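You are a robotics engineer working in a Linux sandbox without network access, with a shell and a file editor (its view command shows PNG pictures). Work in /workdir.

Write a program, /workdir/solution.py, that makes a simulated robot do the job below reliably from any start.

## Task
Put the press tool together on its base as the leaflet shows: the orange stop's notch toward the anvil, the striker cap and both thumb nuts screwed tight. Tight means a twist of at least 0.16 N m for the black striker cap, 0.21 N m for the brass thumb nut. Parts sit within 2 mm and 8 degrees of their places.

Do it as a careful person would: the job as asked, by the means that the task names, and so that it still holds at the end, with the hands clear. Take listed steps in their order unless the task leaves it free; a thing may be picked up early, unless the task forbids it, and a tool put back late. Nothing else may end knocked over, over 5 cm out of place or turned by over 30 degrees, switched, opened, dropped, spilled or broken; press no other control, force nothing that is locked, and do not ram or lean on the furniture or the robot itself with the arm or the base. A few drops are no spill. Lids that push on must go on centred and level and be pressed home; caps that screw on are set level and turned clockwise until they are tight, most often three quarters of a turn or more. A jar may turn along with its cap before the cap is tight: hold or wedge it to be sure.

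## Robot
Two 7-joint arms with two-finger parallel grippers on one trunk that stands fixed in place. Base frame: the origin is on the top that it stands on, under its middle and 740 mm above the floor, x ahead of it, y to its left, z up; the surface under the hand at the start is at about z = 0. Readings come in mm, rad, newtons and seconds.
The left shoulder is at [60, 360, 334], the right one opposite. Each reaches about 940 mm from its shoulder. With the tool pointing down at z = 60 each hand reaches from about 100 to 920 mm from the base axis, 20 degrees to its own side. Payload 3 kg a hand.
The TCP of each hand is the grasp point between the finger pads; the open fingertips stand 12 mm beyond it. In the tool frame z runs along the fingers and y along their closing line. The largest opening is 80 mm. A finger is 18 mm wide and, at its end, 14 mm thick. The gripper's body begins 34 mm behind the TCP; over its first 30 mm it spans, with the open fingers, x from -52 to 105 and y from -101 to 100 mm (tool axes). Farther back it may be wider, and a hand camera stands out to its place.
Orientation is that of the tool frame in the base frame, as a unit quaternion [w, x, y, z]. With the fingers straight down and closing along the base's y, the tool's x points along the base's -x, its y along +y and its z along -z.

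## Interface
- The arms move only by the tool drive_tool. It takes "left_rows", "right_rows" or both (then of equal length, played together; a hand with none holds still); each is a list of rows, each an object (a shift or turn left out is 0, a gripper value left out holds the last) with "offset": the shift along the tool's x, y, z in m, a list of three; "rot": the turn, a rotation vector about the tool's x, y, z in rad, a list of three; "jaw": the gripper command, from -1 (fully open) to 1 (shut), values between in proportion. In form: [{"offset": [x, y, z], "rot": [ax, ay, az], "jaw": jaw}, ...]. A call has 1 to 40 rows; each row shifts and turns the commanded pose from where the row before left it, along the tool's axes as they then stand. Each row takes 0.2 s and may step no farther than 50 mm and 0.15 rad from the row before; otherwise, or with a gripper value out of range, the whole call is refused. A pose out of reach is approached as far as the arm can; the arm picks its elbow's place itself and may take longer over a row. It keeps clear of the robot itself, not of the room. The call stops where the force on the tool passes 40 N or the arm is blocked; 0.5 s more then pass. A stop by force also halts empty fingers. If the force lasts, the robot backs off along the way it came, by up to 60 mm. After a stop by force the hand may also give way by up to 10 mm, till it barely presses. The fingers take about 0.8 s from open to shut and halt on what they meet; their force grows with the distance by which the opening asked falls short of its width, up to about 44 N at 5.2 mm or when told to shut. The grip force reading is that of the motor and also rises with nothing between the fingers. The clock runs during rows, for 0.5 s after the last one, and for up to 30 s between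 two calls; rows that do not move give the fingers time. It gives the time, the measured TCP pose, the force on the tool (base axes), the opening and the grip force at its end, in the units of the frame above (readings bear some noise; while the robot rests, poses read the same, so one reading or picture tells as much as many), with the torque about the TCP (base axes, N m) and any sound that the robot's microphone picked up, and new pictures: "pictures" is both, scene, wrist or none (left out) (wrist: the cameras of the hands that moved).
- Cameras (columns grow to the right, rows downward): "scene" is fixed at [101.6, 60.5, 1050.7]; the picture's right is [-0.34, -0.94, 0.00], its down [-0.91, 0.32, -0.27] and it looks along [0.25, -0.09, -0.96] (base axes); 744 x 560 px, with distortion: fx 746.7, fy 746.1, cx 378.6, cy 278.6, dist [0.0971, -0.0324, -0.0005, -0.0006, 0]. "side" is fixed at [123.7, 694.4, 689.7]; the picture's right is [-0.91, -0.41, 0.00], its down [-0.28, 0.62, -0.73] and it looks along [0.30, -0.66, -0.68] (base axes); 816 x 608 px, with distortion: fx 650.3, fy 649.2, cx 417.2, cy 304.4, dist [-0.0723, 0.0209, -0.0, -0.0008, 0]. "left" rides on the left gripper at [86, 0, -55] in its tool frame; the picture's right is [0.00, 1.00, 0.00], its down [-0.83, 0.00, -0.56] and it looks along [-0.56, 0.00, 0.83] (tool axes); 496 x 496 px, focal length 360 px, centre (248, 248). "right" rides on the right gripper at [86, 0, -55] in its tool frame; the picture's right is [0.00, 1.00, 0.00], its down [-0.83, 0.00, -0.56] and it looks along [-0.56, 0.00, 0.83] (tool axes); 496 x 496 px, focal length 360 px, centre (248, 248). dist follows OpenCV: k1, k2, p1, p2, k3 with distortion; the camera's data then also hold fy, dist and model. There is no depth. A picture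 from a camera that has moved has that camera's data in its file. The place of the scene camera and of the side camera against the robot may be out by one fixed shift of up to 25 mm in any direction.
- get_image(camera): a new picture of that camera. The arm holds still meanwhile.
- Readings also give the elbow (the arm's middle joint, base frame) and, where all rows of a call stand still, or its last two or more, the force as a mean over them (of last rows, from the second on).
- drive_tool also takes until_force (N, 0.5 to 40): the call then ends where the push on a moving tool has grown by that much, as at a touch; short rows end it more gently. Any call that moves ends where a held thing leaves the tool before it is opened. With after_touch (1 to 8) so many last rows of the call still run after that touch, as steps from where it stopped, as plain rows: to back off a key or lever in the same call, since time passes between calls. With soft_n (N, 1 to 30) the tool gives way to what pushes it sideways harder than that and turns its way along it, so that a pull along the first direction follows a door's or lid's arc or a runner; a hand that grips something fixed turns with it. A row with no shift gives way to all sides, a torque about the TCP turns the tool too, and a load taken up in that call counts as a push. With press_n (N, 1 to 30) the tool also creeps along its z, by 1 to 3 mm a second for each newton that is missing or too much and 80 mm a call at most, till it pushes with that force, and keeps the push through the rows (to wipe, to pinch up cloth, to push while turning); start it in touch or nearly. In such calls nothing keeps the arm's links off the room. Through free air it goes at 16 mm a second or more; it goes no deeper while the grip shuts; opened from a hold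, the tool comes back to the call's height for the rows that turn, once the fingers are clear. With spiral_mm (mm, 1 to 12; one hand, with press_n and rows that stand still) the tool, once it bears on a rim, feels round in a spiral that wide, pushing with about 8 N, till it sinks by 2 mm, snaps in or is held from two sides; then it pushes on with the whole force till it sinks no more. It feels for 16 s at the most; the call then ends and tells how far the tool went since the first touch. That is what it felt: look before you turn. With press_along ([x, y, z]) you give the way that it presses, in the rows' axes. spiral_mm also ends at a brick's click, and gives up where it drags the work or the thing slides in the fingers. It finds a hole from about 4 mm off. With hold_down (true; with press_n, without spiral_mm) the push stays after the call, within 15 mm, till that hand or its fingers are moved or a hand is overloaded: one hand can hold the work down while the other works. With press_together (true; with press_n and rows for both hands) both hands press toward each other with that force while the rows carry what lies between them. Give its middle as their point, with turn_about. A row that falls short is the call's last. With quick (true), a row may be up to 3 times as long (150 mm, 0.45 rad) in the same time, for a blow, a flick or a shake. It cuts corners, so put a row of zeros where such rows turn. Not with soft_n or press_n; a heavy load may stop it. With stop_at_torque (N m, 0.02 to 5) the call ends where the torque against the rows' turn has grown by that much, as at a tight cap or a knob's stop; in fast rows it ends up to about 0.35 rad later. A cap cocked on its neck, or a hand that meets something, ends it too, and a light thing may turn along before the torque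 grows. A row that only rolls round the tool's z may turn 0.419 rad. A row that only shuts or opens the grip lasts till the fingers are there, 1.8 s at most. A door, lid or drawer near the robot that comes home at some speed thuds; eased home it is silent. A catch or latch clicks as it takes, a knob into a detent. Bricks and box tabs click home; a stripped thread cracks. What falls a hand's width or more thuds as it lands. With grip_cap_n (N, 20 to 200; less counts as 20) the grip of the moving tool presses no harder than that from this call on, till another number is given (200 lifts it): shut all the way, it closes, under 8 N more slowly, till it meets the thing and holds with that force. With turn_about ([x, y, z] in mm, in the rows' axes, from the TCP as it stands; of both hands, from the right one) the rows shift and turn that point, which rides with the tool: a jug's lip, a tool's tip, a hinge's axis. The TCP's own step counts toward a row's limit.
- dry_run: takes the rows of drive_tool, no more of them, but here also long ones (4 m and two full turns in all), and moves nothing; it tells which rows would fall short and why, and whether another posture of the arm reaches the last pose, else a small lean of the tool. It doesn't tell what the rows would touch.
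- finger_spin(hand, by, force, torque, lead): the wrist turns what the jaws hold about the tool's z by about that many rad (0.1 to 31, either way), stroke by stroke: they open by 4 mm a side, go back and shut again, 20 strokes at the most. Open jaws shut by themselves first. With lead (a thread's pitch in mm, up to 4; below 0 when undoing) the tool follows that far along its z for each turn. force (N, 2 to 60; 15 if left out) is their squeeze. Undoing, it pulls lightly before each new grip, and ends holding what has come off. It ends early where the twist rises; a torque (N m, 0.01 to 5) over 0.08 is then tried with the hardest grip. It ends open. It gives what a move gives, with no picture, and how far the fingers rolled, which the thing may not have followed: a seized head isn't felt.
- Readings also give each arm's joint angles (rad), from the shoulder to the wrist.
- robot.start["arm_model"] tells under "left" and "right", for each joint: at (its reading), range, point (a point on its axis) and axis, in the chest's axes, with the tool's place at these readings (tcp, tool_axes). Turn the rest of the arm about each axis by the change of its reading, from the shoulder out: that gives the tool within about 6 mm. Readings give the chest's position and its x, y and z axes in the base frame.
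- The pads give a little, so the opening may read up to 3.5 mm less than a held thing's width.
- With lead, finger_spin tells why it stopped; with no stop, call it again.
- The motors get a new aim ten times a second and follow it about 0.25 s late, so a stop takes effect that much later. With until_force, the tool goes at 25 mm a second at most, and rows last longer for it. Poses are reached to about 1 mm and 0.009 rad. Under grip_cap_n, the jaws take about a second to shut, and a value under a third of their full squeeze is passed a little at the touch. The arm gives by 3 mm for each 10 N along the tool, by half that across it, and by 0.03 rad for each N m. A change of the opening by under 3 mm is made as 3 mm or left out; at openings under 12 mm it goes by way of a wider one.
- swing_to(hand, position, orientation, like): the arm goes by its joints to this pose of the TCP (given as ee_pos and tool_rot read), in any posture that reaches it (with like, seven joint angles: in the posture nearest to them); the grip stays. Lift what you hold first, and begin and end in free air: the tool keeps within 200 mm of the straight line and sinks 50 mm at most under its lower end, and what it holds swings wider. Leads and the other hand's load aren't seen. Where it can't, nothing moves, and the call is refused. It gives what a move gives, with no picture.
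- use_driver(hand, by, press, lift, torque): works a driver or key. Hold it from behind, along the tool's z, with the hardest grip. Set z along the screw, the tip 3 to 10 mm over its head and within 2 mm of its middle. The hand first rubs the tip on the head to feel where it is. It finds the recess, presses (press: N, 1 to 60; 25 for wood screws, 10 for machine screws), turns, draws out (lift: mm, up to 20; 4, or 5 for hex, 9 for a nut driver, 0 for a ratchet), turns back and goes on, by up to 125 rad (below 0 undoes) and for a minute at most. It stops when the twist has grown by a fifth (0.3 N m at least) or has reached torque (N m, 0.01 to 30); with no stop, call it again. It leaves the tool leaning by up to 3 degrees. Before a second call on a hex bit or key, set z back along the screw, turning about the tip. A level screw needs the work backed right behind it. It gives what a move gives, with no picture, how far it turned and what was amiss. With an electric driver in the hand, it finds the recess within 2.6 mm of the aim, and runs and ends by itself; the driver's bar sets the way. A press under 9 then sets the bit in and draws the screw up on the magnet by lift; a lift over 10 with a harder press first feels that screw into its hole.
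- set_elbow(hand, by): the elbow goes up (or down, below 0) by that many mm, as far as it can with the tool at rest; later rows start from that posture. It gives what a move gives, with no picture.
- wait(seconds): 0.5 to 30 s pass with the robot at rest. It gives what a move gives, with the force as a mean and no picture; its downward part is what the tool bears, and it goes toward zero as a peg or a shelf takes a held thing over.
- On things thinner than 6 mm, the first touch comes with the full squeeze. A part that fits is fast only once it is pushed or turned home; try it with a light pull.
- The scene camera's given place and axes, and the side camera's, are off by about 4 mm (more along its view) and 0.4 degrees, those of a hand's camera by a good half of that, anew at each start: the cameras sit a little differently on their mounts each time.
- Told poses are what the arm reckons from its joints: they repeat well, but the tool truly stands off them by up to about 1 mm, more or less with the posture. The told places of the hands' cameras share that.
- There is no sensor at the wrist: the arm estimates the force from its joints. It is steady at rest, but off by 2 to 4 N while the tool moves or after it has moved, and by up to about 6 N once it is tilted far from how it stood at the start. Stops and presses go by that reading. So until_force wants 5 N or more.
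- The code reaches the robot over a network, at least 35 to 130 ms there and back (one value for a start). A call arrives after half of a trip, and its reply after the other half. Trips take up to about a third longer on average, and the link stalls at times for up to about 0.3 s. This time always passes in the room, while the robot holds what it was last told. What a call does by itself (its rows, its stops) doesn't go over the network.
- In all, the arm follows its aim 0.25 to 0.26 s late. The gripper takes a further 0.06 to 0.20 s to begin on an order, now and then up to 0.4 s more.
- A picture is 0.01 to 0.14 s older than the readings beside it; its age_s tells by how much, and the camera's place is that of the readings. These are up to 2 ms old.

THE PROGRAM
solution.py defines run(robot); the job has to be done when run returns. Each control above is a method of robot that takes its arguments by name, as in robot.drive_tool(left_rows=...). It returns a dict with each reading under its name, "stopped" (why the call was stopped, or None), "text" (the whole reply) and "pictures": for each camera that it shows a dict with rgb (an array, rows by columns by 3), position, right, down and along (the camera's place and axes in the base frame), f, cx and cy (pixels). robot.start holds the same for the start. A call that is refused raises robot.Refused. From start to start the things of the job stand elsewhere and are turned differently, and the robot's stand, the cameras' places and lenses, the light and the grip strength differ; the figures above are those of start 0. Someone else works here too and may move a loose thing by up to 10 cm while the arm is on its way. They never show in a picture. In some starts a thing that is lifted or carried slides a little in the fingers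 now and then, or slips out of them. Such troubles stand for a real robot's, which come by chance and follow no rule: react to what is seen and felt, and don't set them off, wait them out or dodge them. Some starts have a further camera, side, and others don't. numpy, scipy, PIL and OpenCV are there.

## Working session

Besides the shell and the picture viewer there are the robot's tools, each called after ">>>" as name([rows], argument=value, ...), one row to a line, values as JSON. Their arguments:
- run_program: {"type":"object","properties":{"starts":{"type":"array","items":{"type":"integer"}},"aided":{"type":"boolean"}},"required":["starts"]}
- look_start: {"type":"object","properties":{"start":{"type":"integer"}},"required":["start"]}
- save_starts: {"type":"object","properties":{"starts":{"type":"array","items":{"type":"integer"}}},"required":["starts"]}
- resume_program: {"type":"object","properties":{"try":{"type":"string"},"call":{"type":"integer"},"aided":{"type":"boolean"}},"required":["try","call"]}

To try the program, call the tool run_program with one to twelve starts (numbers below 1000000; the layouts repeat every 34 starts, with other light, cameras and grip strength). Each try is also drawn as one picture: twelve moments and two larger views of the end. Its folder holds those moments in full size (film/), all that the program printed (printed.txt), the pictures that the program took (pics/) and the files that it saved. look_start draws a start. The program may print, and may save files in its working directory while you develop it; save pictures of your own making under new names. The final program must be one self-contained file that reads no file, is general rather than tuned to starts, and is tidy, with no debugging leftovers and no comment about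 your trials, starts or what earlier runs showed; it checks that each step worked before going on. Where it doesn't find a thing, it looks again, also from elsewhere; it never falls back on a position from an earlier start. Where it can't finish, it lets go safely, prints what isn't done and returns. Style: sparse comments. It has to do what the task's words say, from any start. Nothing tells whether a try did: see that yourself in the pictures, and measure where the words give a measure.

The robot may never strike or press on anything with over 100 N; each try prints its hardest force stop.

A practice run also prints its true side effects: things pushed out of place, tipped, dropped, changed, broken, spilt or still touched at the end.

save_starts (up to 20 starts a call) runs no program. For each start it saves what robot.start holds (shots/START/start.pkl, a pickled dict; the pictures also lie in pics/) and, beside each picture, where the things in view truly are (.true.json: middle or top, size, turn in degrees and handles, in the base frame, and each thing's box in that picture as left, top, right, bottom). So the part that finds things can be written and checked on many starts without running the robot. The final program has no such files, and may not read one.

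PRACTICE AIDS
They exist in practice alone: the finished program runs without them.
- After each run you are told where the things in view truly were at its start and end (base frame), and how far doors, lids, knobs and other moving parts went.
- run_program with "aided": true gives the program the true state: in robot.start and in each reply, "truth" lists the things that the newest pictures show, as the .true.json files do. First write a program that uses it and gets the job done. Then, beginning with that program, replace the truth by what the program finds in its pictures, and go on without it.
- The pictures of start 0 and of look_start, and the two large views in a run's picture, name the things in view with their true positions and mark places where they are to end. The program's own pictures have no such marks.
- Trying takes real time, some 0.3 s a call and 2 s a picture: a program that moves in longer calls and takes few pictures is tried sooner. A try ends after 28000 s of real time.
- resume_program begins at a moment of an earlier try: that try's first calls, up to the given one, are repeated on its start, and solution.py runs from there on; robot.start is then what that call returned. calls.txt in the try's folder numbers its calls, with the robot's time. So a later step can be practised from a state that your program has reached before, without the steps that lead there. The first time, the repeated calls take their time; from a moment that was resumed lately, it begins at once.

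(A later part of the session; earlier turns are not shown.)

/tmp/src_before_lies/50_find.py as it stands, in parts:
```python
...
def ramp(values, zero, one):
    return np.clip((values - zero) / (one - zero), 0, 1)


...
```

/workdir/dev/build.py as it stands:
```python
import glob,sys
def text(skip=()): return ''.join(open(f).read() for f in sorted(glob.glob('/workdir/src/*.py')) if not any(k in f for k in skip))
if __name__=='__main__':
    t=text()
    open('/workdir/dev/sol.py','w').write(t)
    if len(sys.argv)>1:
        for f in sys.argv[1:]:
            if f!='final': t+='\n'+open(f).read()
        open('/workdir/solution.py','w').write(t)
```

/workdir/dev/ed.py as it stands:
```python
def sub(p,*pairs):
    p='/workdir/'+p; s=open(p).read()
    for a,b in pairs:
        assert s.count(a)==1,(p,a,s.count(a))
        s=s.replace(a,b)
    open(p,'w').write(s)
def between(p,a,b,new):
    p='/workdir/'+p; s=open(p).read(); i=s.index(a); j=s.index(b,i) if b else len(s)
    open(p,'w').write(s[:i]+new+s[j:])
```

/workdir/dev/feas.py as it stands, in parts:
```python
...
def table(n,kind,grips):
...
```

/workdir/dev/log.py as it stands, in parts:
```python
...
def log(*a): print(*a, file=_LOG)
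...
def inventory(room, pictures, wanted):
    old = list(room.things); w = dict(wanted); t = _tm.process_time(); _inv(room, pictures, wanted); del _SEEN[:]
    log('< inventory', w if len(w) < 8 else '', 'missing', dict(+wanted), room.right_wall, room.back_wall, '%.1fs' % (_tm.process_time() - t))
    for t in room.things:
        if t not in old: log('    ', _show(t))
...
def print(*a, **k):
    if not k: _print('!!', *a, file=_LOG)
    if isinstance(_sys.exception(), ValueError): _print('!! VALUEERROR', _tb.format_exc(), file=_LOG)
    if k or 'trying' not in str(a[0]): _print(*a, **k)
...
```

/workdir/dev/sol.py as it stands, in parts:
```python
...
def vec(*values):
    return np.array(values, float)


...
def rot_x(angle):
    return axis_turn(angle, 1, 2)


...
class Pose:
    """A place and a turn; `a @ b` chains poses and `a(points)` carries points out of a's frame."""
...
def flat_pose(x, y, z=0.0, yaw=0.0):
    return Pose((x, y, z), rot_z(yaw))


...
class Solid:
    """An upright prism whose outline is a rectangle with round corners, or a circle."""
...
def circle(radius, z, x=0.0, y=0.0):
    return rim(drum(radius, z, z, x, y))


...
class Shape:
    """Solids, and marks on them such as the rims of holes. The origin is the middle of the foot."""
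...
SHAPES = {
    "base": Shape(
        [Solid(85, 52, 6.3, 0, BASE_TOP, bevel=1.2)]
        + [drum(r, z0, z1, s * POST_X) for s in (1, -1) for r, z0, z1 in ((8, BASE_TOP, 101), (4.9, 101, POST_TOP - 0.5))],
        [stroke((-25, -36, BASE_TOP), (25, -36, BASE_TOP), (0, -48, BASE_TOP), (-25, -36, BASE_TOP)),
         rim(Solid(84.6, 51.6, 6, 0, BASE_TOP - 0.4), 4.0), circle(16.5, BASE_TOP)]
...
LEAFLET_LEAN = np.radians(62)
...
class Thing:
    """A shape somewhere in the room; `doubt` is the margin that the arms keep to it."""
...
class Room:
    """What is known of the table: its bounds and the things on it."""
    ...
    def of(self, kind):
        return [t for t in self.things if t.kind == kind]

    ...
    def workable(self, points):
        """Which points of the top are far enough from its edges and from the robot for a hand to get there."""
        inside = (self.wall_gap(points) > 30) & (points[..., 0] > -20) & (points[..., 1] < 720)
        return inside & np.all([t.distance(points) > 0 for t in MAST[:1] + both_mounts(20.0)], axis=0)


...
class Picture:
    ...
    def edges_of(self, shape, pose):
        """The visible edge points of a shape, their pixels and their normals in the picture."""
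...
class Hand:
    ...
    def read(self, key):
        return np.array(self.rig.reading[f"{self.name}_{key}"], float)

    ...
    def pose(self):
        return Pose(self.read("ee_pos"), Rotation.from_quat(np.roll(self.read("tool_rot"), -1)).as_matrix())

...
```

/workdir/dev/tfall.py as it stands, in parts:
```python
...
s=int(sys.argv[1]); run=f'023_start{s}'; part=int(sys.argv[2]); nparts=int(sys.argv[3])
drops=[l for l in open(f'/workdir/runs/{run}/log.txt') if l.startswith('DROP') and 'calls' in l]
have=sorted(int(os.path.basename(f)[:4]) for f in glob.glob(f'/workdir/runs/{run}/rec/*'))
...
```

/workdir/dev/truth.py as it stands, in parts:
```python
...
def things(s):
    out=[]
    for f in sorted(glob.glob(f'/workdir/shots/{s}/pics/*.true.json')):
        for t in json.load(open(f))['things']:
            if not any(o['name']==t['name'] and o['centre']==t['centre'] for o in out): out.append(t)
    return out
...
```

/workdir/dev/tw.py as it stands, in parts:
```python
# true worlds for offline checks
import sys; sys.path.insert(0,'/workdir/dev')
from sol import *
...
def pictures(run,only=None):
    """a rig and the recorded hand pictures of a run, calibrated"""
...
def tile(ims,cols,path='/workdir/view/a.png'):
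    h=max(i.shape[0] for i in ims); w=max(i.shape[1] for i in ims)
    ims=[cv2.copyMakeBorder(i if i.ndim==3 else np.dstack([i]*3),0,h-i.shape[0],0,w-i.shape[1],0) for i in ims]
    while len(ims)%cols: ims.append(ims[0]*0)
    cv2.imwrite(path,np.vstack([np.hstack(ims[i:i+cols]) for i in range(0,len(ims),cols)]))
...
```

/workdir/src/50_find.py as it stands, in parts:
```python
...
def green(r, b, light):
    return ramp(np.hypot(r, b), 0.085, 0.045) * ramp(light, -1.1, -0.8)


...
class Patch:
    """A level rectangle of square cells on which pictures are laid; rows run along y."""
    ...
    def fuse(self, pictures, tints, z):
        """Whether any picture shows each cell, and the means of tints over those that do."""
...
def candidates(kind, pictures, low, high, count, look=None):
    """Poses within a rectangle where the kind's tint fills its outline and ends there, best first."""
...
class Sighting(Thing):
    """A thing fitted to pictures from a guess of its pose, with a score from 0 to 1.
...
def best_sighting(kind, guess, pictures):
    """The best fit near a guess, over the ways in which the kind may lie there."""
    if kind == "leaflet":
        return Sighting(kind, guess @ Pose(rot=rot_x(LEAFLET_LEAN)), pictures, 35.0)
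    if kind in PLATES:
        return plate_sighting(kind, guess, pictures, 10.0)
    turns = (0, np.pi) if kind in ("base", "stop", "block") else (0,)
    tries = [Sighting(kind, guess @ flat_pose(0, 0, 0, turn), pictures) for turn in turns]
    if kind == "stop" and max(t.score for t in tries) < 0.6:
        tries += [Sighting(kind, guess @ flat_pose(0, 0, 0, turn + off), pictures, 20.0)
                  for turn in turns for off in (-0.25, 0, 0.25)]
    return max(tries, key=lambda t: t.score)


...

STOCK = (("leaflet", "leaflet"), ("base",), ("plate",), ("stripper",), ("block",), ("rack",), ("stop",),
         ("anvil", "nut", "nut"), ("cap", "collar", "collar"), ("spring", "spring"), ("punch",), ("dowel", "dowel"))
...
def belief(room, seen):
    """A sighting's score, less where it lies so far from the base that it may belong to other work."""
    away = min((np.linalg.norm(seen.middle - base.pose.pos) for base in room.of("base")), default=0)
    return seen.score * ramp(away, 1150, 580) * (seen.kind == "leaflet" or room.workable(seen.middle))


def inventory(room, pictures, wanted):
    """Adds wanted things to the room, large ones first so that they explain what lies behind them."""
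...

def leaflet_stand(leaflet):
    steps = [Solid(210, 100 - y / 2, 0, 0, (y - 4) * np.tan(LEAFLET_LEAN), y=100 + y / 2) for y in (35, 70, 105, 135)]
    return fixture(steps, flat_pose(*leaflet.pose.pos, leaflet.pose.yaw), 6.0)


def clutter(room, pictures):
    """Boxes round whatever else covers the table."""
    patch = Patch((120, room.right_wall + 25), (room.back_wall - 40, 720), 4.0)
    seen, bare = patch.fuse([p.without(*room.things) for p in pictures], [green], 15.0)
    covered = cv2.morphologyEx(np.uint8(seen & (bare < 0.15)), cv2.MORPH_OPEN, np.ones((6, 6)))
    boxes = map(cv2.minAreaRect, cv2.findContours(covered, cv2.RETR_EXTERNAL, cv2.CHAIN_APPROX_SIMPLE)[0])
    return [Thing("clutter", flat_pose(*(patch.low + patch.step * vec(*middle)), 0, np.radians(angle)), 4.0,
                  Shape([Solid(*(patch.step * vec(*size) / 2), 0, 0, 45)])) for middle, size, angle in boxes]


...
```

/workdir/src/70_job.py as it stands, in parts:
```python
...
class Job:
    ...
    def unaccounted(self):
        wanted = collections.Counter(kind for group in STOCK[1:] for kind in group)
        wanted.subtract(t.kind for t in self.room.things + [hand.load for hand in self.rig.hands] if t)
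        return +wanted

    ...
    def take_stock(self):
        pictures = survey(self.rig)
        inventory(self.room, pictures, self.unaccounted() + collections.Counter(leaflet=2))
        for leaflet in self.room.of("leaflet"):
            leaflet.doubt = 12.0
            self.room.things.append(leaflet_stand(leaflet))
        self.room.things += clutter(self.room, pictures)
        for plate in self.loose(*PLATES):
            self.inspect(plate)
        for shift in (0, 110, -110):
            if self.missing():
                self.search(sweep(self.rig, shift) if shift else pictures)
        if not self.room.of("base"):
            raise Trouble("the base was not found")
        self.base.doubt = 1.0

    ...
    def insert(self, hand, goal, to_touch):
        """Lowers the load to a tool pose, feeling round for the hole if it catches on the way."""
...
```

```bash
cd /workdir; cat > /tmp/e2.py <<'E'
import sys; sys.path.insert(0,'/workdir/dev')
from ed import *
sub('src/50_find.py',
('''    if kind == "leaflet":
        return Sighting(kind, guess @ Pose(rot=rot_x(LEAFLET_LEAN)), pictures, 35.0)
''',''),
('''STOCK = (("leaflet", "leaflet"), ("base",),''','''STOCK = (("base",),'''),
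('''    return seen.score * ramp(away, 1150, 580) * (seen.kind == "leaflet" or room.workable(seen.middle))''',
 '''    return seen.score * ramp(away, 1150, 580) * room.workable(seen.middle)'''),
('''def leaflet_stand(leaflet):''','''def leaflets(room, pictures):
    """The leaflets that stand along the back of the table, this job's and any other's."""
    found = []
    for guess in candidates("leaflet", pictures, (380, room.right_wall + 170), (room.back_wall - 150, 950), 3):
        leant = (flat_pose(*guess.pos, -np.pi / 2 + turn) @ Pose(rot=rot_x(LEAFLET_LEAN)) for turn in np.arange(-3, 4) * 0.06)
        seen = max((Sighting("leaflet", pose, pictures, 35.0) for pose in leant), key=lambda t: t.merit)
        if seen.score > 0.2 and all(abs(seen.pose.pos - t.pose.pos)[1] > 380 for t in found):
            found.append(seen)
    return found


def leaflet_stand(leaflet):'''))
sub('src/70_job.py',
('for group in STOCK[1:] for','for group in STOCK for'),
('''        inventory(self.room, pictures, self.unaccounted() + collections.Counter(leaflet=2))
        for leaflet in self.room.of("leaflet"):
            leaflet.doubt = 12.0
            self.room.things.append(leaflet_stand(leaflet))
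''','''        for leaflet in leaflets(self.room, pictures):
            self.room.things += [Thing("leaflet", leaflet.pose, 12.0), leaflet_stand(leaflet)]
        inventory(self.room, pictures, self.unaccounted())
'''))
E
python3 /tmp/e2.py; python3 dev/build.py
cat > dev/tleaf.py <<'E'
import sys,re,time; sys.path.insert(0,'/workdir/dev')
from tw import *
cv2.setNumThreads(1)
def survey_of(run):
    L=open(f'/workdir/runs/{run}/log.txt').read().split('\n'); k=next(i for i,l in enumerate(L) if l.startswith('< inventory'))
    ns={int(l.split()[0][1:]) for l in L[:k] if ' pic ' in l}
    room=Room(); room.right_wall,room.back_wall=map(float,L[k].split()[-3:-1])
    return room,pictures(run,ns)[1]
if __name__=='__main__':
  for run in sys.argv[1:]:
    room,pics=survey_of(run); t=time.time()
    F=leaflets(room,pics); t=time.time()-t
    T=[x for p in pics for x in p.truth if x.kind=='leaflet'][:1]
    print(run,'L',int(run.split('start')[1])%34,[(s.pose.pos[:2].round().tolist(),round(np.degrees(s.pose.yaw)),round(s.score,2),s.fit.count) for s in F],'true',[(x.pose.pos[:2].round().tolist(),round(np.degrees(x.pose.yaw))) for x in T],'%.0fs'%t,flush=True)
    patch=Patch((0,-1100),(900,1100),6.); _,like=patch.fuse(pics,[paper],0); im=np.dstack([np.uint8(200*like)]*3)
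    for s in F: cv2.polylines(im,[np.int32((flat_pose(*s.pose.pos,s.pose.yaw)([(-210,0,0),(210,0,0),(210,140,0),(-210,140,0)])[:,:2]-patch.low)/6)],True,(0,0,255),1)
    cv2.putText(im,run[9:],(2,12),0,.45,(0,255,0)); cv2.imwrite(f'/tmp/leaf_{run}.png',im)
E
ls -d runs/02[4-8]_* | xargs -n1 basename | awk -F start '{k=$2%34; r[k]=$0} END{for(k in r) print r[k]}' | sort > /tmp/runs.txt; wc -l /tmp/runs.txt; cat /tmp/runs.txt | OMP_NUM_THREADS=1 xargs -P 2 -n 4 python3 dev/tleaf.py
python3 - <<'E'
import sys; sys.path.insert(0,'/workdir/dev')
from tw import *
tile([cv2.imread(f) for f in sorted(glob.glob('/tmp/leaf_*.png'))],11)
E
```

```text
32 /tmp/runs.txt
025_start91 L 23 [([513.0, 74.0], -91, np.float64(0.86), 214)] true [([511.0, 73.0], -91)] 2s
025_start102 L 0 [([517.0, 11.0], -92, np.float64(0.73), 219)] true [([513.0, 10.0], -92)] 3s
025_start99 L 31 [([489.0, 81.0], -84, np.float64(0.8), 217)] true [([486.0, 82.0], -85)] 2s
025_start105 L 3 [([516.0, 57.0], -90, np.float64(0.85), 217)] true [([514.0, 58.0], -90)] 3s
026_start70 L 2 [([500.0, 369.0], -90, np.float64(0.83), 127), ([516.0, -373.0], -90, np.float64(0.92), 175)] true [([513.0, -375.0], -89)] 2s
025_start111 L 9 [([526.0, -19.0], -90, np.float64(0.8), 206)] true [([522.0, -17.0], -90)] 2s
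026_start72 L 4 [([457.0, -60.0], -91, np.float64(0.81), 207)] true [([454.0, -59.0], -91)] 2s
025_start89 L 21 [([502.0, -141.0], -91, np.float64(0.84), 175)] true [([501.0, -142.0], -91)] 2s
026_start74 L 6 [([524.0, 12.0], -94, np.float64(0.84), 200)] true [([520.0, 14.0], -94)] 2s
026_start86 L 18 [([527.0, 70.0], -93, np.float64(0.78), 213)] true [([525.0, 67.0], -92)] 2s
026_start78 L 10 [([533.0, 18.0], -88, np.float64(0.81), 224)] true [([528.0, 18.0], -88)] 1s
026_start87 L 19 [([534.0, -82.0], -90, np.float64(0.82), 186)] true [([530.0, -82.0], -90)] 2s
026_start83 L 15 [([501.0, 369.0], -90, np.float64(0.89), 133), ([537.0, -455.0], -90, np.float64(0.85), 181)] true [([532.0, -453.0], -90)] 2s
026_start88 L 20 [([522.0, -13.0], -86, np.float64(0.7), 207)] true [([520.0, -13.0], -86)] 2s
026_start84 L 16 [([529.0, -150.0], -89, np.float64(0.9), 181)] true [([526.0, -152.0], -89)] 2s
026_start93 L 25 [([532.0, -117.0], -91, np.float64(0.75), 171), ([501.0, 422.0], -90, np.float64(0.22), 107)] true [([528.0, -116.0], -91)] 2s
027_start114 L 12 [([531.0, -71.0], -91, np.float64(0.88), 196)] true [([529.0, -70.0], -92)] 2s
027_start150 L 14 [([521.0, -410.0], -84, np.float64(0.91), 202), ([498.0, 471.0], -90, np.float64(0.79), 98)] true [([515.0, -408.0], -85)] 3s
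027_start143 L 7 [([508.0, 70.0], -99, np.float64(0.83), 224)] true [([504.0, 70.0], -99)] 2s
027_start158 L 22 [([504.0, 66.0], -90, np.float64(0.72), 219)] true [([502.0, 67.0], -90)] 3s
027_start160 L 24 [([518.0, -68.0], -94, np.float64(0.96), 183)] true [] 2s
027_start144 L 8 [([506.0, 48.0], -89, np.float64(0.78), 223)] true [([507.0, 49.0], -89)] 3s
027_start69 L 1 [([498.0, -51.0], -88, np.float64(0.81), 215)] true [([494.0, -50.0], -88)] 2s
027_start149 L 13 [([472.0, -37.0], -86, np.float64(0.93), 200), ([449.0, 777.0], -89, np.float64(0.25), 28)] true [([470.0, -36.0], -86)] 2s
027_start73 L 5 [([535.0, 39.0], -89, np.float64(0.94), 222)] true [([530.0, 39.0], -89)] 2s
028_start61 L 27 [([461.0, -66.0], -87, np.float64(0.79), 228)] true [([460.0, -66.0], -87)] 2s
027_start79 L 11 [([499.0, 372.0], -90, np.float64(0.78), 127), ([541.0, -535.0], -95, np.float64(0.6), 164)] true [] 2s
028_start62 L 28 [([474.0, 68.0], -93, np.float64(0.79), 228)] true [([471.0, 69.0], -93)] 2s
028_start63 L 29 [([484.0, -83.0], -91, np.float64(0.76), 187)] true [([481.0, -82.0], -91)] 2s
027_start85 L 17 [([501.0, -27.0], -87, np.float64(0.89), 196)] true [([498.0, -27.0], -87)] 2s
027_start94 L 26 [([537.0, 54.0], -90, np.float64(0.84), 211)] true [([534.0, 54.0], -90)] 2s
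028_start64 L 30 [([481.0, -152.0], -89, np.float64(0.72), 230)] true [([479.0, -154.0], -89)] 2s
```

View /workdir/view/a.png

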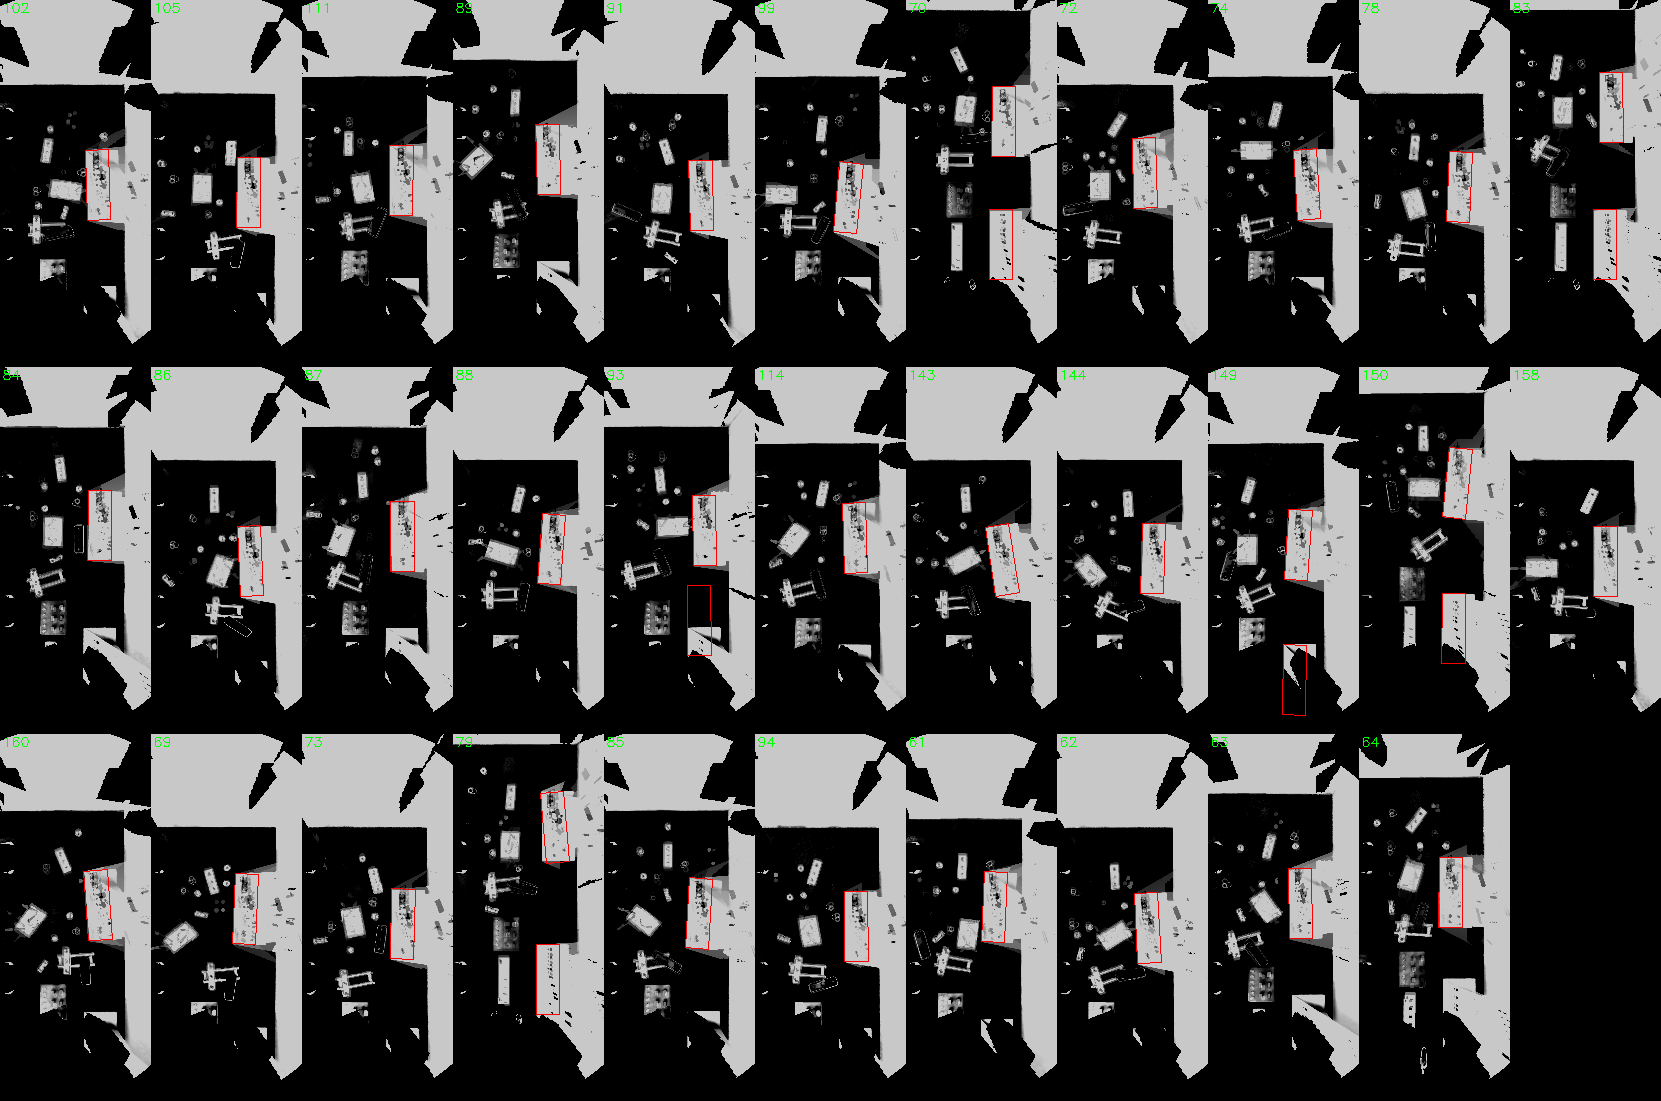

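```bash
cd /workdir; cat > /tmp/t.py <<'E'
import sys; sys.path.insert(0,'/workdir/dev')
from tleaf import *
room,pics=survey_of('027_start79')
F=leaflets(room,pics)
pics+=pictures('027_start79',{100,102})[1]
ims=[]
for p in pics:
    im=p.rgb[:,:,::-1].copy(); e=p.edges_of(SHAPES['leaflet'],F[1].pose)[1]
    for u in e: cv2.circle(im,tuple(int(x) for x in u),1,(0,0,255),-1)
    if len(e)>15: ims.append(im)
tile(ims[:6],3)
E
python3 /tmp/t.py; grep -o "leaflet middle[^;]*" -r runs/027_start79/*.txt | head -2
```

```text
(no output)
```

View /workdir/view/a.png

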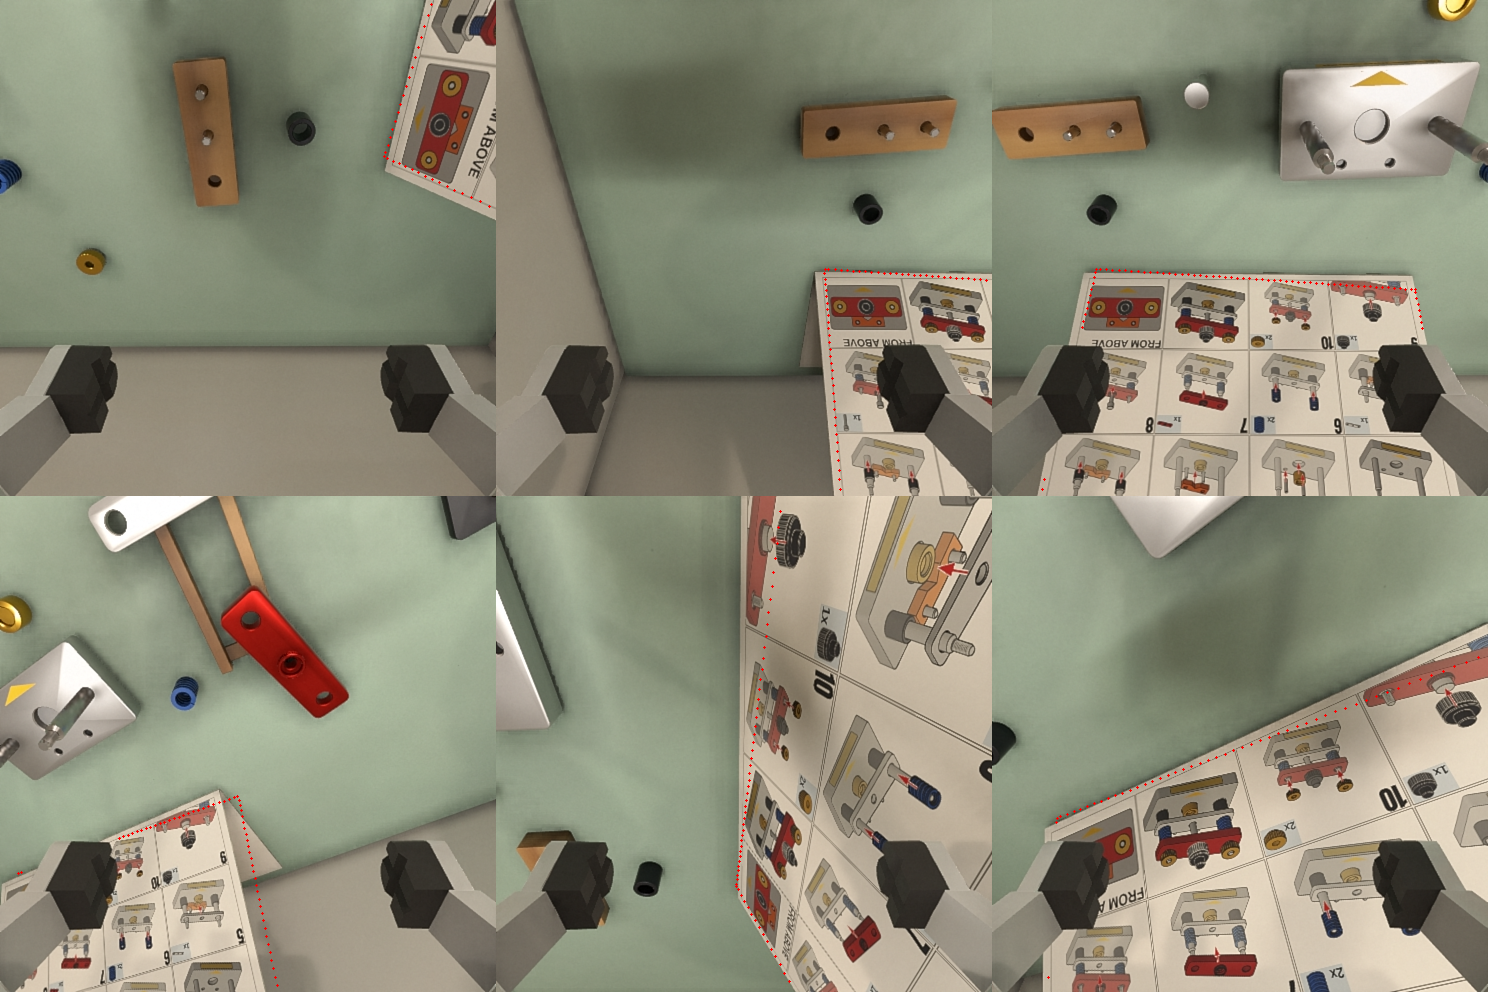

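```bash
cd /workdir; cat > /tmp/e3.py <<'E'
import sys; sys.path.insert(0,'/workdir/dev')
from ed import *
sub('src/50_find.py',
('''    found = []
    for guess in candidates("leaflet",''','''    found, outlines = [], [copy.copy(p) for p in pictures]
    for picture in outlines:
        by_table = cv2.dilate(cv2.erode(green(*cv2.split(picture.colours)), np.ones((5, 5))), np.ones((13, 13)))
        picture.tensor = picture.tensor * by_table[..., None]
    for guess in candidates("leaflet",'''),
('''        seen = max((Sighting("leaflet", pose, pictures, 35.0) for pose in leant), key=lambda t: t.merit)
        if seen.score > 0.2 and''','''        seen = max((Sighting("leaflet", pose, outlines, 35.0) for pose in leant), key=lambda t: t.merit)
        if seen.score > 0.25 and seen.tinted > 0.8 and'''),
('''    """Boxes round whatever else covers the table."""''','''    """Boxes round whatever else covers the table; one at the back may be a leaflet, seen in part, and is as tall."""'''),
('''    boxes = map(cv2.minAreaRect, cv2.findContours(covered, cv2.RETR_EXTERNAL, cv2.CHAIN_APPROX_SIMPLE)[0])
    return [Thing("clutter", flat_pose(*(patch.low + patch.step * vec(*middle)), 0, np.radians(angle)), 4.0,
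                  Shape([Solid(*(patch.step * vec(*size) / 2), 0, 0, 45)])) for middle, size, angle in boxes]
''','''    boxes = []
    for middle, size, angle in map(cv2.minAreaRect, cv2.findContours(covered, cv2.RETR_EXTERNAL, cv2.CHAIN_APPROX_SIMPLE)[0]):
        pose = flat_pose(*(patch.low + patch.step * vec(*middle)), 0, np.radians(angle))
        box = Solid(*(patch.step * vec(*size) / 2), 0, 0, 270 if pose.pos[0] > 450 else 45)
        boxes.append(Thing("clutter", pose, 4.0, Shape([box])))
    return boxes
'''))
E
python3 /tmp/e3.py; python3 dev/build.py; sed -i 's/round(s.score,2)/round(float(s.score),2),round(float(s.tinted),2)/' dev/tleaf.py;  cat /tmp/runs.txt | OMP_NUM_THREADS=1 xargs -P 2 -n 4 python3 dev/tleaf.py | sed 's/\.0\b//g'
```

```text
025_start91 L 23 [([513, 74], -91, 0.82, 0.96, 213)] true [([511, 73], -91)] 2s
025_start102 L 0 [([517, 12], -92, 0.67, 0.97, 217)] true [([513, 10], -92)] 3s
025_start99 L 31 [([489, 81], -84, 0.72, 0.94, 217)] true [([486, 82], -85)] 1s
025_start105 L 3 [([516, 57], -90, 0.75, 0.95, 216)] true [([514, 58], -90)] 2s
026_start70 L 2 [([500, 369], -90, 0.78, 0.97, 127), ([516, -373], -90, 0.76, 0.97, 175)] true [([513, -375], -89)] 2s
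025_start111 L 9 [([526, -17], -90, 0.74, 0.96, 205)] true [([522, -17], -90)] 1s
026_start72 L 4 [([457, -59], -91, 0.72, 0.93, 207)] true [([454, -59], -91)] 2s
025_start89 L 21 [([502, -141], -91, 0.74, 0.95, 175)] true [([501, -142], -91)] 2s
026_start74 L 6 [([524, 13], -94, 0.74, 0.96, 201)] true [([520, 14], -94)] 2s
026_start86 L 18 [([528, 70], -92, 0.78, 0.95, 213)] true [([525, 67], -92)] 2s
026_start87 L 19 [([534, -81], -90, 0.62, 0.96, 186)] true [([530, -82], -90)] 2s
026_start78 L 10 [([532, 19], -88, 0.66, 0.93, 224)] true [([528, 18], -88)] 2s
026_start88 L 20 [([522, -12], -86, 0.59, 0.97, 208)] true [([520, -13], -86)] 2s
026_start83 L 15 [([501, 369], -90, 0.76, 0.96, 133), ([538, -455], -90, 0.68, 0.97, 182)] true [([532, -453], -90)] 2s
026_start93 L 25 [([532, -121], -91, 0.67, 0.95, 172)] true [([528, -116], -91)] 2s
026_start84 L 16 [([530, -149], -89, 0.7, 0.95, 180)] true [([526, -152], -89)] 2s
027_start114 L 12 [([531, -70], -91, 0.66, 0.95, 196)] true [([529, -70], -92)] 1s
027_start150 L 14 [([520, -411], -84, 0.74, 0.94, 202), ([498, 471], -90, 0.47, 0.96, 98)] true [([515, -408], -85)] 2s
027_start143 L 7 [([508, 70], -99, 0.72, 0.97, 224)] true [([504, 70], -99)] 2s
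027_start158 L 22 [([504, 67], -90, 0.66, 0.95, 218)] true [([502, 67], -90)] 2s
027_start160 L 24 [([518, -68], -94, 0.77, 0.95, 183)] true [] 1s
027_start144 L 8 [([506, 48], -89, 0.69, 0.96, 223)] true [([507, 49], -89)] 2s
027_start69 L 1 [([498, -51], -88, 0.73, 0.93, 216)] true [([494, -50], -88)] 1s
027_start149 L 13 [([472, -36], -86, 0.73, 0.98, 200)] true [([470, -36], -86)] 1s
027_start73 L 5 [([535, 40], -89, 0.78, 0.93, 222)] true [([530, 39], -89)] 1s
028_start61 L 27 [([461, -66], -87, 0.66, 0.97, 228)] true [([460, -66], -87)] 2s
027_start79 L 11 [([499, 372], -90, 0.59, 0.97, 127), ([531, -548], -91, 0.31, 0.93, 168)] true [] 2s
028_start62 L 28 [([474, 68], -93, 0.67, 0.97, 228)] true [([471, 69], -93)] 2s
028_start63 L 29 [([484, -83], -91, 0.7, 0.94, 187)] true [([481, -82], -91)] 2s
027_start85 L 17 [([501, -27], -87, 0.82, 0.96, 195)] true [([498, -27], -87)] 1s
027_start94 L 26 [([538, 56], -91, 0.7, 0.95, 211)] true [([534, 54], -90)] 1s
028_start64 L 30 [([481, -151], -89, 0.59, 0.95, 231)] true [([479, -154], -89)] 2s
```

```bash
cd /workdir; cat > /tmp/t.py <<'E'
import sys; sys.path.insert(0,'/workdir/dev')
from tleaf import *
room,pics=survey_of('027_start79')
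F=leaflets(room,pics); s=F[1]; print(s.fit.share,s.crowded,s.cover,s.pose.pos,np.degrees(s.pose.yaw))
ims=[]
for p in pics:
    im=p.rgb[:,:,::-1].copy(); e=p.edges_of(SHAPES['leaflet'],F[1].pose)[1]
    for u in e: cv2.circle(im,tuple(int(x) for x in u),1,(0,0,255),-1)
    if len(e)>15: ims.append(im)
tile(ims[:4],4)
E
python3 /tmp/t.py
```

```text
0.6845238095238095 1.0 0.9230769230769231 [ 530.81 -547.86    0.  ] -91.01365553564335
```

View /workdir/view/a.png

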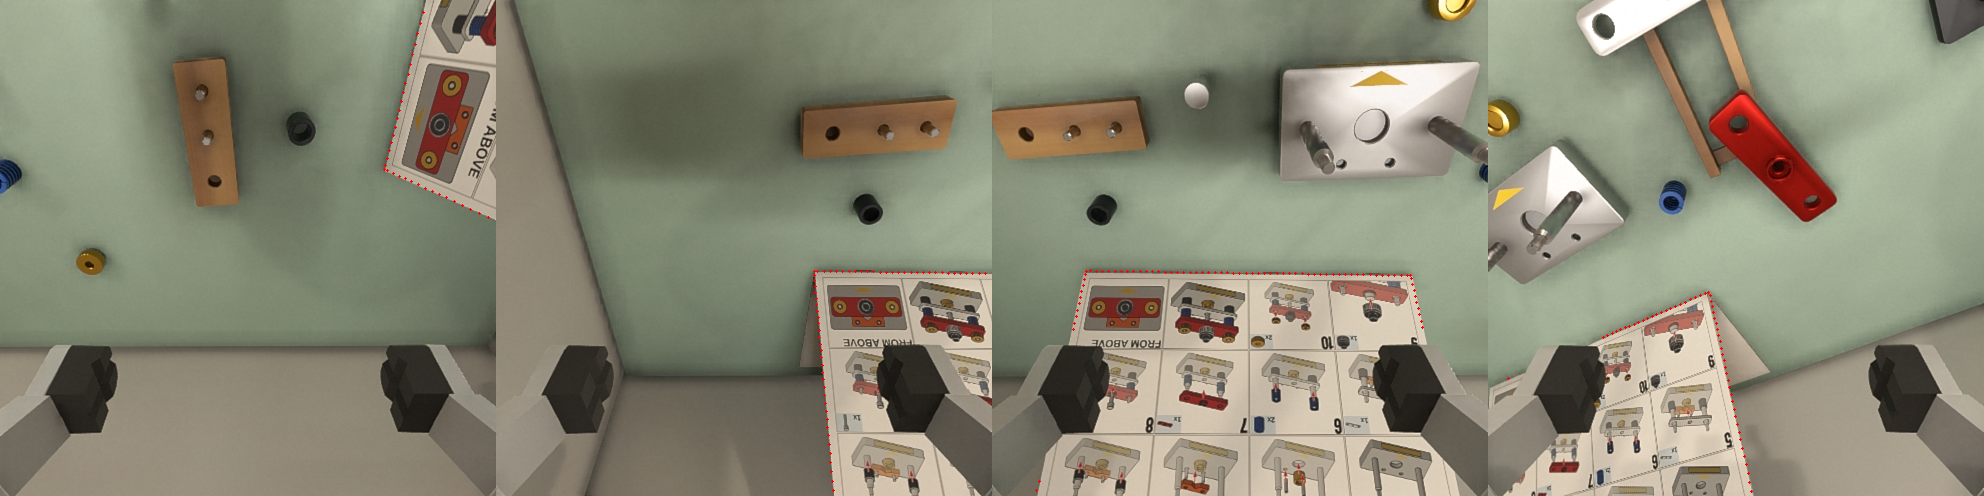

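```bash
cd /workdir; cat > /tmp/e4.py <<'E'
import sys; sys.path.insert(0,'/workdir/dev')
from ed import *
sub('src/50_find.py',
('''35.0) for pose in leant), key=lambda t: t.merit)
        if seen.score > 0.25 and''','''35.0) for pose in leant), key=lambda t: t.fit.share * t.fit.count)
        if seen.fit.share > 0.35 and'''))
E
python3 /tmp/e4.py; python3 dev/build.py; sed -i 's/float(s.score)/float(s.fit.share)/' dev/tleaf.py;  cat /tmp/runs.txt | OMP_NUM_THREADS=1 xargs -P 2 -n 4 python3 dev/tleaf.py | sed 's/\.0\b//g' | awk '{print}' | cut -c5-130
```

```text
start91 L 23 [([513, 74], -91, 0.82, 0.96, 213)] true [([511, 73], -91)] 2s
start102 L 0 [([517, 12], -92, 0.67, 0.97, 217)] true [([513, 10], -92)] 2s
start99 L 31 [([489, 81], -84, 0.72, 0.94, 217)] true [([486, 82], -85)] 1s
start105 L 3 [([516, 57], -90, 0.75, 0.95, 216)] true [([514, 58], -90)] 3s
start70 L 2 [([500, 369], -90, 0.78, 0.97, 127), ([516, -373], -90, 0.76, 0.97, 175)] true [([513, -375], -89)] 2s
start111 L 9 [([526, -17], -90, 0.74, 0.96, 205)] true [([522, -17], -90)] 2s
start72 L 4 [([457, -59], -91, 0.72, 0.93, 207)] true [([454, -59], -91)] 2s
start89 L 21 [([502, -141], -91, 0.74, 0.95, 175)] true [([501, -142], -91)] 2s
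start74 L 6 [([524, 13], -94, 0.74, 0.96, 201)] true [([520, 14], -94)] 2s
start86 L 18 [([528, 70], -92, 0.78, 0.95, 213)] true [([525, 67], -92)] 2s
start87 L 19 [([534, -81], -90, 0.62, 0.96, 186)] true [([530, -82], -90)] 2s
start78 L 10 [([532, 19], -88, 0.66, 0.93, 224)] true [([528, 18], -88)] 2s
start88 L 20 [([522, -12], -86, 0.59, 0.97, 208)] true [([520, -13], -86)] 2s
start83 L 15 [([501, 369], -90, 0.76, 0.96, 133), ([538, -455], -90, 0.68, 0.97, 182)] true [([532, -453], -90)] 2s
start84 L 16 [([530, -149], -89, 0.69, 0.95, 181)] true [([526, -152], -89)] 2s
start93 L 25 [([532, -121], -91, 0.67, 0.95, 172)] true [([528, -116], -91)] 2s
start150 L 14 [([520, -411], -84, 0.74, 0.94, 202), ([498, 471], -90, 0.52, 0.96, 98)] true [([515, -408], -85)] 2s
start114 L 12 [([531, -70], -91, 0.66, 0.95, 196)] true [([529, -70], -92)] 2s
start143 L 7 [([508, 70], -99, 0.72, 0.97, 224)] true [([504, 70], -99)] 3s
start158 L 22 [([504, 67], -90, 0.66, 0.95, 218)] true [([502, 67], -90)] 3s
start160 L 24 [([518, -68], -94, 0.77, 0.95, 183)] true [] 2s
start144 L 8 [([506, 48], -89, 0.69, 0.96, 223)] true [([507, 49], -89)] 3s
start69 L 1 [([498, -51], -88, 0.73, 0.93, 216)] true [([494, -50], -88)] 2s
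start149 L 13 [([472, -36], -86, 0.73, 0.98, 200), ([451, 770], -90, 0.63, 1, 29)] true [([470, -36], -86)] 2s
start73 L 5 [([535, 40], -89, 0.78, 0.93, 222)] true [([530, 39], -89)] 1s
start61 L 27 [([461, -66], -87, 0.66, 0.97, 228)] true [([460, -66], -87)] 2s
start62 L 28 [([474, 68], -93, 0.67, 0.97, 228)] true [([471, 69], -93)] 1s
start79 L 11 [([499, 372], -90, 0.59, 0.97, 127), ([531, -548], -91, 0.68, 0.93, 168)] true [] 2s
start63 L 29 [([484, -83], -91, 0.7, 0.94, 187)] true [([481, -82], -91)] 2s
start85 L 17 [([501, -27], -87, 0.82, 0.96, 195)] true [([498, -27], -87)] 1s
start94 L 26 [([538, 56], -91, 0.7, 0.95, 211)] true [([534, 54], -90)] 1s
start64 L 30 [([481, -151], -89, 0.59, 0.95, 231)] true [([479, -154], -89)] 2s
```

```bash
cd /workdir; for s in 62 63 64; do echo == $s; k=$(grep -n "^DROP" runs/028_start$s/log.txt | tail -1 | cut -d: -f1); tail -n +$k runs/028_start$s/log.txt | grep -v "^  #.* \(swing\|drive\|wait\)" | cut -c1-200 | awk '/pic/{p=p" "$1; next} {if(p) print p; p=""; print}' | head -40; done
```

```text
== 62
DROP stop [ 475.  -434.5   97.1]
!! dropped on purpose; trying again
> recover seat:stop
> find_lost stop
 #226
> search []
< inventory {'stop': 1} missing {} -540.0 695.0 1.0s
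     <stop [ 483.4 -492.4    6. ] tilt 0 s0.37 sh0.38 n139 t0.57 c0.10 err [-3.6  0.6 -5. ] true tilt 90>
 #230 #232 #234
< inspect <stop [ 486.5 -493.7   10.8] tilt 90 s0.37 sh0.38 n139 t0.57 c0.10 err [-0.5 -0.7 -0.2] true tilt 90> [<stop [ 486.5 -493.7   10.8] tilt 90 s0.78 sh0.78 n425 t0.90 c0.10 err [-0.5 -0.7 -0.2]
 <
> set_aside <stop [ 486.5 -493.7   10.8] tilt 90 s0.37 sh0.38 n139 t0.57 c0.10 err [-0.5 -0.7 -0.2] true tilt 90>
> find_near [ 492.5 -494.8   10.8]
 #236
> search []
< inventory {'stop': 1} missing {'stop': 1} -540.0 695.0 1.0s
 #238 #240 #242
< inspect <stop [ 486.6 -493.3   10.8] tilt 90 s0.63 sh0.63 n145 t0.90 c0.11 err [-0.4 -0.3 -0.2] true tilt 90> [<stop [ 486.6 -493.3   10.8] tilt 90 s0.82 sh0.82 n421 t0.92 c0.10 err [-0.4 -0.3 -0.2]
!! no hand can take the stop; trying again
> recover seat:stop
 <
> set_aside <stop [ 486.6 -493.3   10.8] tilt 90 s0.63 sh0.63 n145 t0.90 c0.11 err [-0.4 -0.3 -0.2] true tilt 90>
> find_near [ 480.7 -492.2   10.8]
 #245
> search []
< inventory {'stop': 1} missing {'stop': 1} -540.0 695.0 0.2s
 #249
> search []
< inventory {'stop': 1} missing {'stop': 1} -540.0 695.0 0.2s
 #250
> search []
< inventory {'stop': 1} missing {'stop': 1} -540.0 695.0 0.2s
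!! no hand can take the stop; trying again
> recover seat:stop
> find_lost stop
 #253
> search []
< inventory {'stop': 1} missing {'stop': 1} -540.0 695.0 0.2s
 #254
> search []
== 63
DROP cap [199.7  -8.7  61.9]
!! dropped on purpose; trying again
> recover seat:cap
> find_lost cap
 #702
> search []
< inventory {'cap': 1} missing {} -738.5 745.0 0.2s
     <cap [244.7  79.   16. ] tilt 0 s0.44 sh0.44 n102 t0.94 c0.00 err [-0.3 -3.   0. ] true tilt 128>
 #705 #707 #709
< inspect <cap [244.5  82.   17.1] tilt 128 s0.44 sh0.44 n102 t0.94 c0.00 err [-0.5 -0.   1.1] true tilt 128> [<cap [244.5  82.   17.1] tilt 128 s0.58 sh0.58 n389 t0.90 c0.06 err [-0.5 -0.   1.1] true
 <
> set_aside <cap [244.5  82.   17.1] tilt 128 s0.44 sh0.44 n102 t0.94 c0.00 err [-0.5 -0.   1.1] true tilt 128>
> find_near [255.8  76.5  27. ]
 #711
> search []
< inventory {'cap': 1} missing {} -738.5 745.0 0.2s
     <cap [246.   75.7  16. ] tilt 0 s0.44 sh0.44 n96 t0.94 c0.01 err [ 1.  -6.3  0. ] true tilt 128>
 #713 #715 #717
< inspect <cap [244.8  82.3  17.1] tilt 128 s0.44 sh0.44 n96 t0.94 c0.01 err [-0.2  0.3  1.1] true tilt 128> [<cap [244.8  82.3  17.1] tilt 128 s0.59 sh0.59 n388 t0.91 c0.07 err [-0.2  0.3  1.1] true 
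!! no hand can take the cap; trying again
> recover seat:cap
 <
> set_aside <cap [244.8  82.3  17.1] tilt 128 s0.44 sh0.44 n96 t0.94 c0.01 err [-0.2  0.3  1.1] true tilt 128>
> find_near [256.   76.7  27. ]
 #720
> search []
< inventory {'cap': 1} missing {'cap': 1} -738.5 745.0 0.2s
 #722
> search []
< inventory {'cap': 1} missing {'cap': 1} -738.5 745.0 0.3s
 #725 #729 #731
< inspect <cap [253.8 301.2  18.7] tilt 90 s0.37 sh0.43 n142 t0.64 c0.29 err [  8.8 219.2   2.7] true tilt 128> [] DROPPED 3.6s
< inventory {'cap': 1} missing {'cap': 1} -738.5 745.0 0.3s
 #733
> search []
< inventory {'cap': 1} missing {'cap': 1} -738.5 745.0 0.2s
 #735 #738 #740
< inspect <cap [305.2 299.1  18.7] tilt 90 s0.40 sh0.40 n74 t0.70 c0.22 err [ 60.2 217.1   2.7] true tilt 128> [] DROPPED 5.2s
< inventory {'cap': 1} missing {'cap': 1} -738.5 745.0 0.4s
!! no hand can take the cap; trying again
== 64
DROP cap [374.6 -57.7  99.4]
!! dropped on purpose; trying again
> recover seat:cap
> find_lost cap
 #582
> search []
< inventory {'cap': 1} missing {} -837.7 745.0 0.4s
     <cap [347.5  -2.5  16. ] tilt 0 s0.44 sh0.44 n101 t0.78 c0.01 err [-2.5 -0.5  0. ] true tilt 128>
 #585 #588 #590
< inspect <cap [351.1  -0.3  17.1] tilt 128 s0.44 sh0.44 n101 t0.78 c0.01 err [1.1 1.7 1.1] true tilt 128> [<cap [351.1  -0.3  17.1] tilt 128 s0.63 sh0.63 n390 t0.90 c0.04 err [1.1 1.7 1.1] true tilt 
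 <
> set_aside <cap [351.1  -0.3  17.1] tilt 128 s0.44 sh0.44 n101 t0.78 c0.01 err [1.1 1.7 1.1] true tilt 128>
> find_near [341.7  -8.6  27. ]
 #592
> search []
< inventory {'cap': 1} missing {'cap': 1} -837.7 745.0 0.4s
 #594 #597 #600
< inspect <cap [351.5  -0.5  17.1] tilt 128 s0.67 sh0.67 n146 t0.90 c0.00 err [1.5 1.5 1.1] true tilt 128> [<cap [351.5  -0.5  17.1] tilt 128 s0.66 sh0.66 n391 t0.91 c0.05 err [1.5 1.5 1.1] true tilt 
!! no hand can take the cap; trying again
> recover seat:cap
 <
> set_aside <cap [351.5  -0.5  17.1] tilt 128 s0.67 sh0.67 n146 t0.90 c0.00 err [1.5 1.5 1.1] true tilt 128>
> find_near [342.   -8.7  27. ]
 #603
> search []
< inventory {'cap': 1} missing {'cap': 1} -837.7 745.0 0.3s
 #605 #607 #610
< inspect <cap [341.1 -23.7  17.1] tilt 128 s0.30 sh0.30 n104 t0.68 c0.18 err [ -8.9 -21.7   1.1] true tilt 128> [] DROPPED 4.0s
< inventory {'cap': 1} missing {'cap': 1} -837.7 745.0 0.2s
 #613
> search []
< inventory {'cap': 1} missing {'cap': 1} -837.7 745.0 0.4s
 #616
> search []
< inventory {'cap': 1} missing {'cap': 1} -837.7 745.0 0.4s
!! no hand can take the cap; trying again
> recover seat:cap
> find_lost cap
 #619
> search []
```

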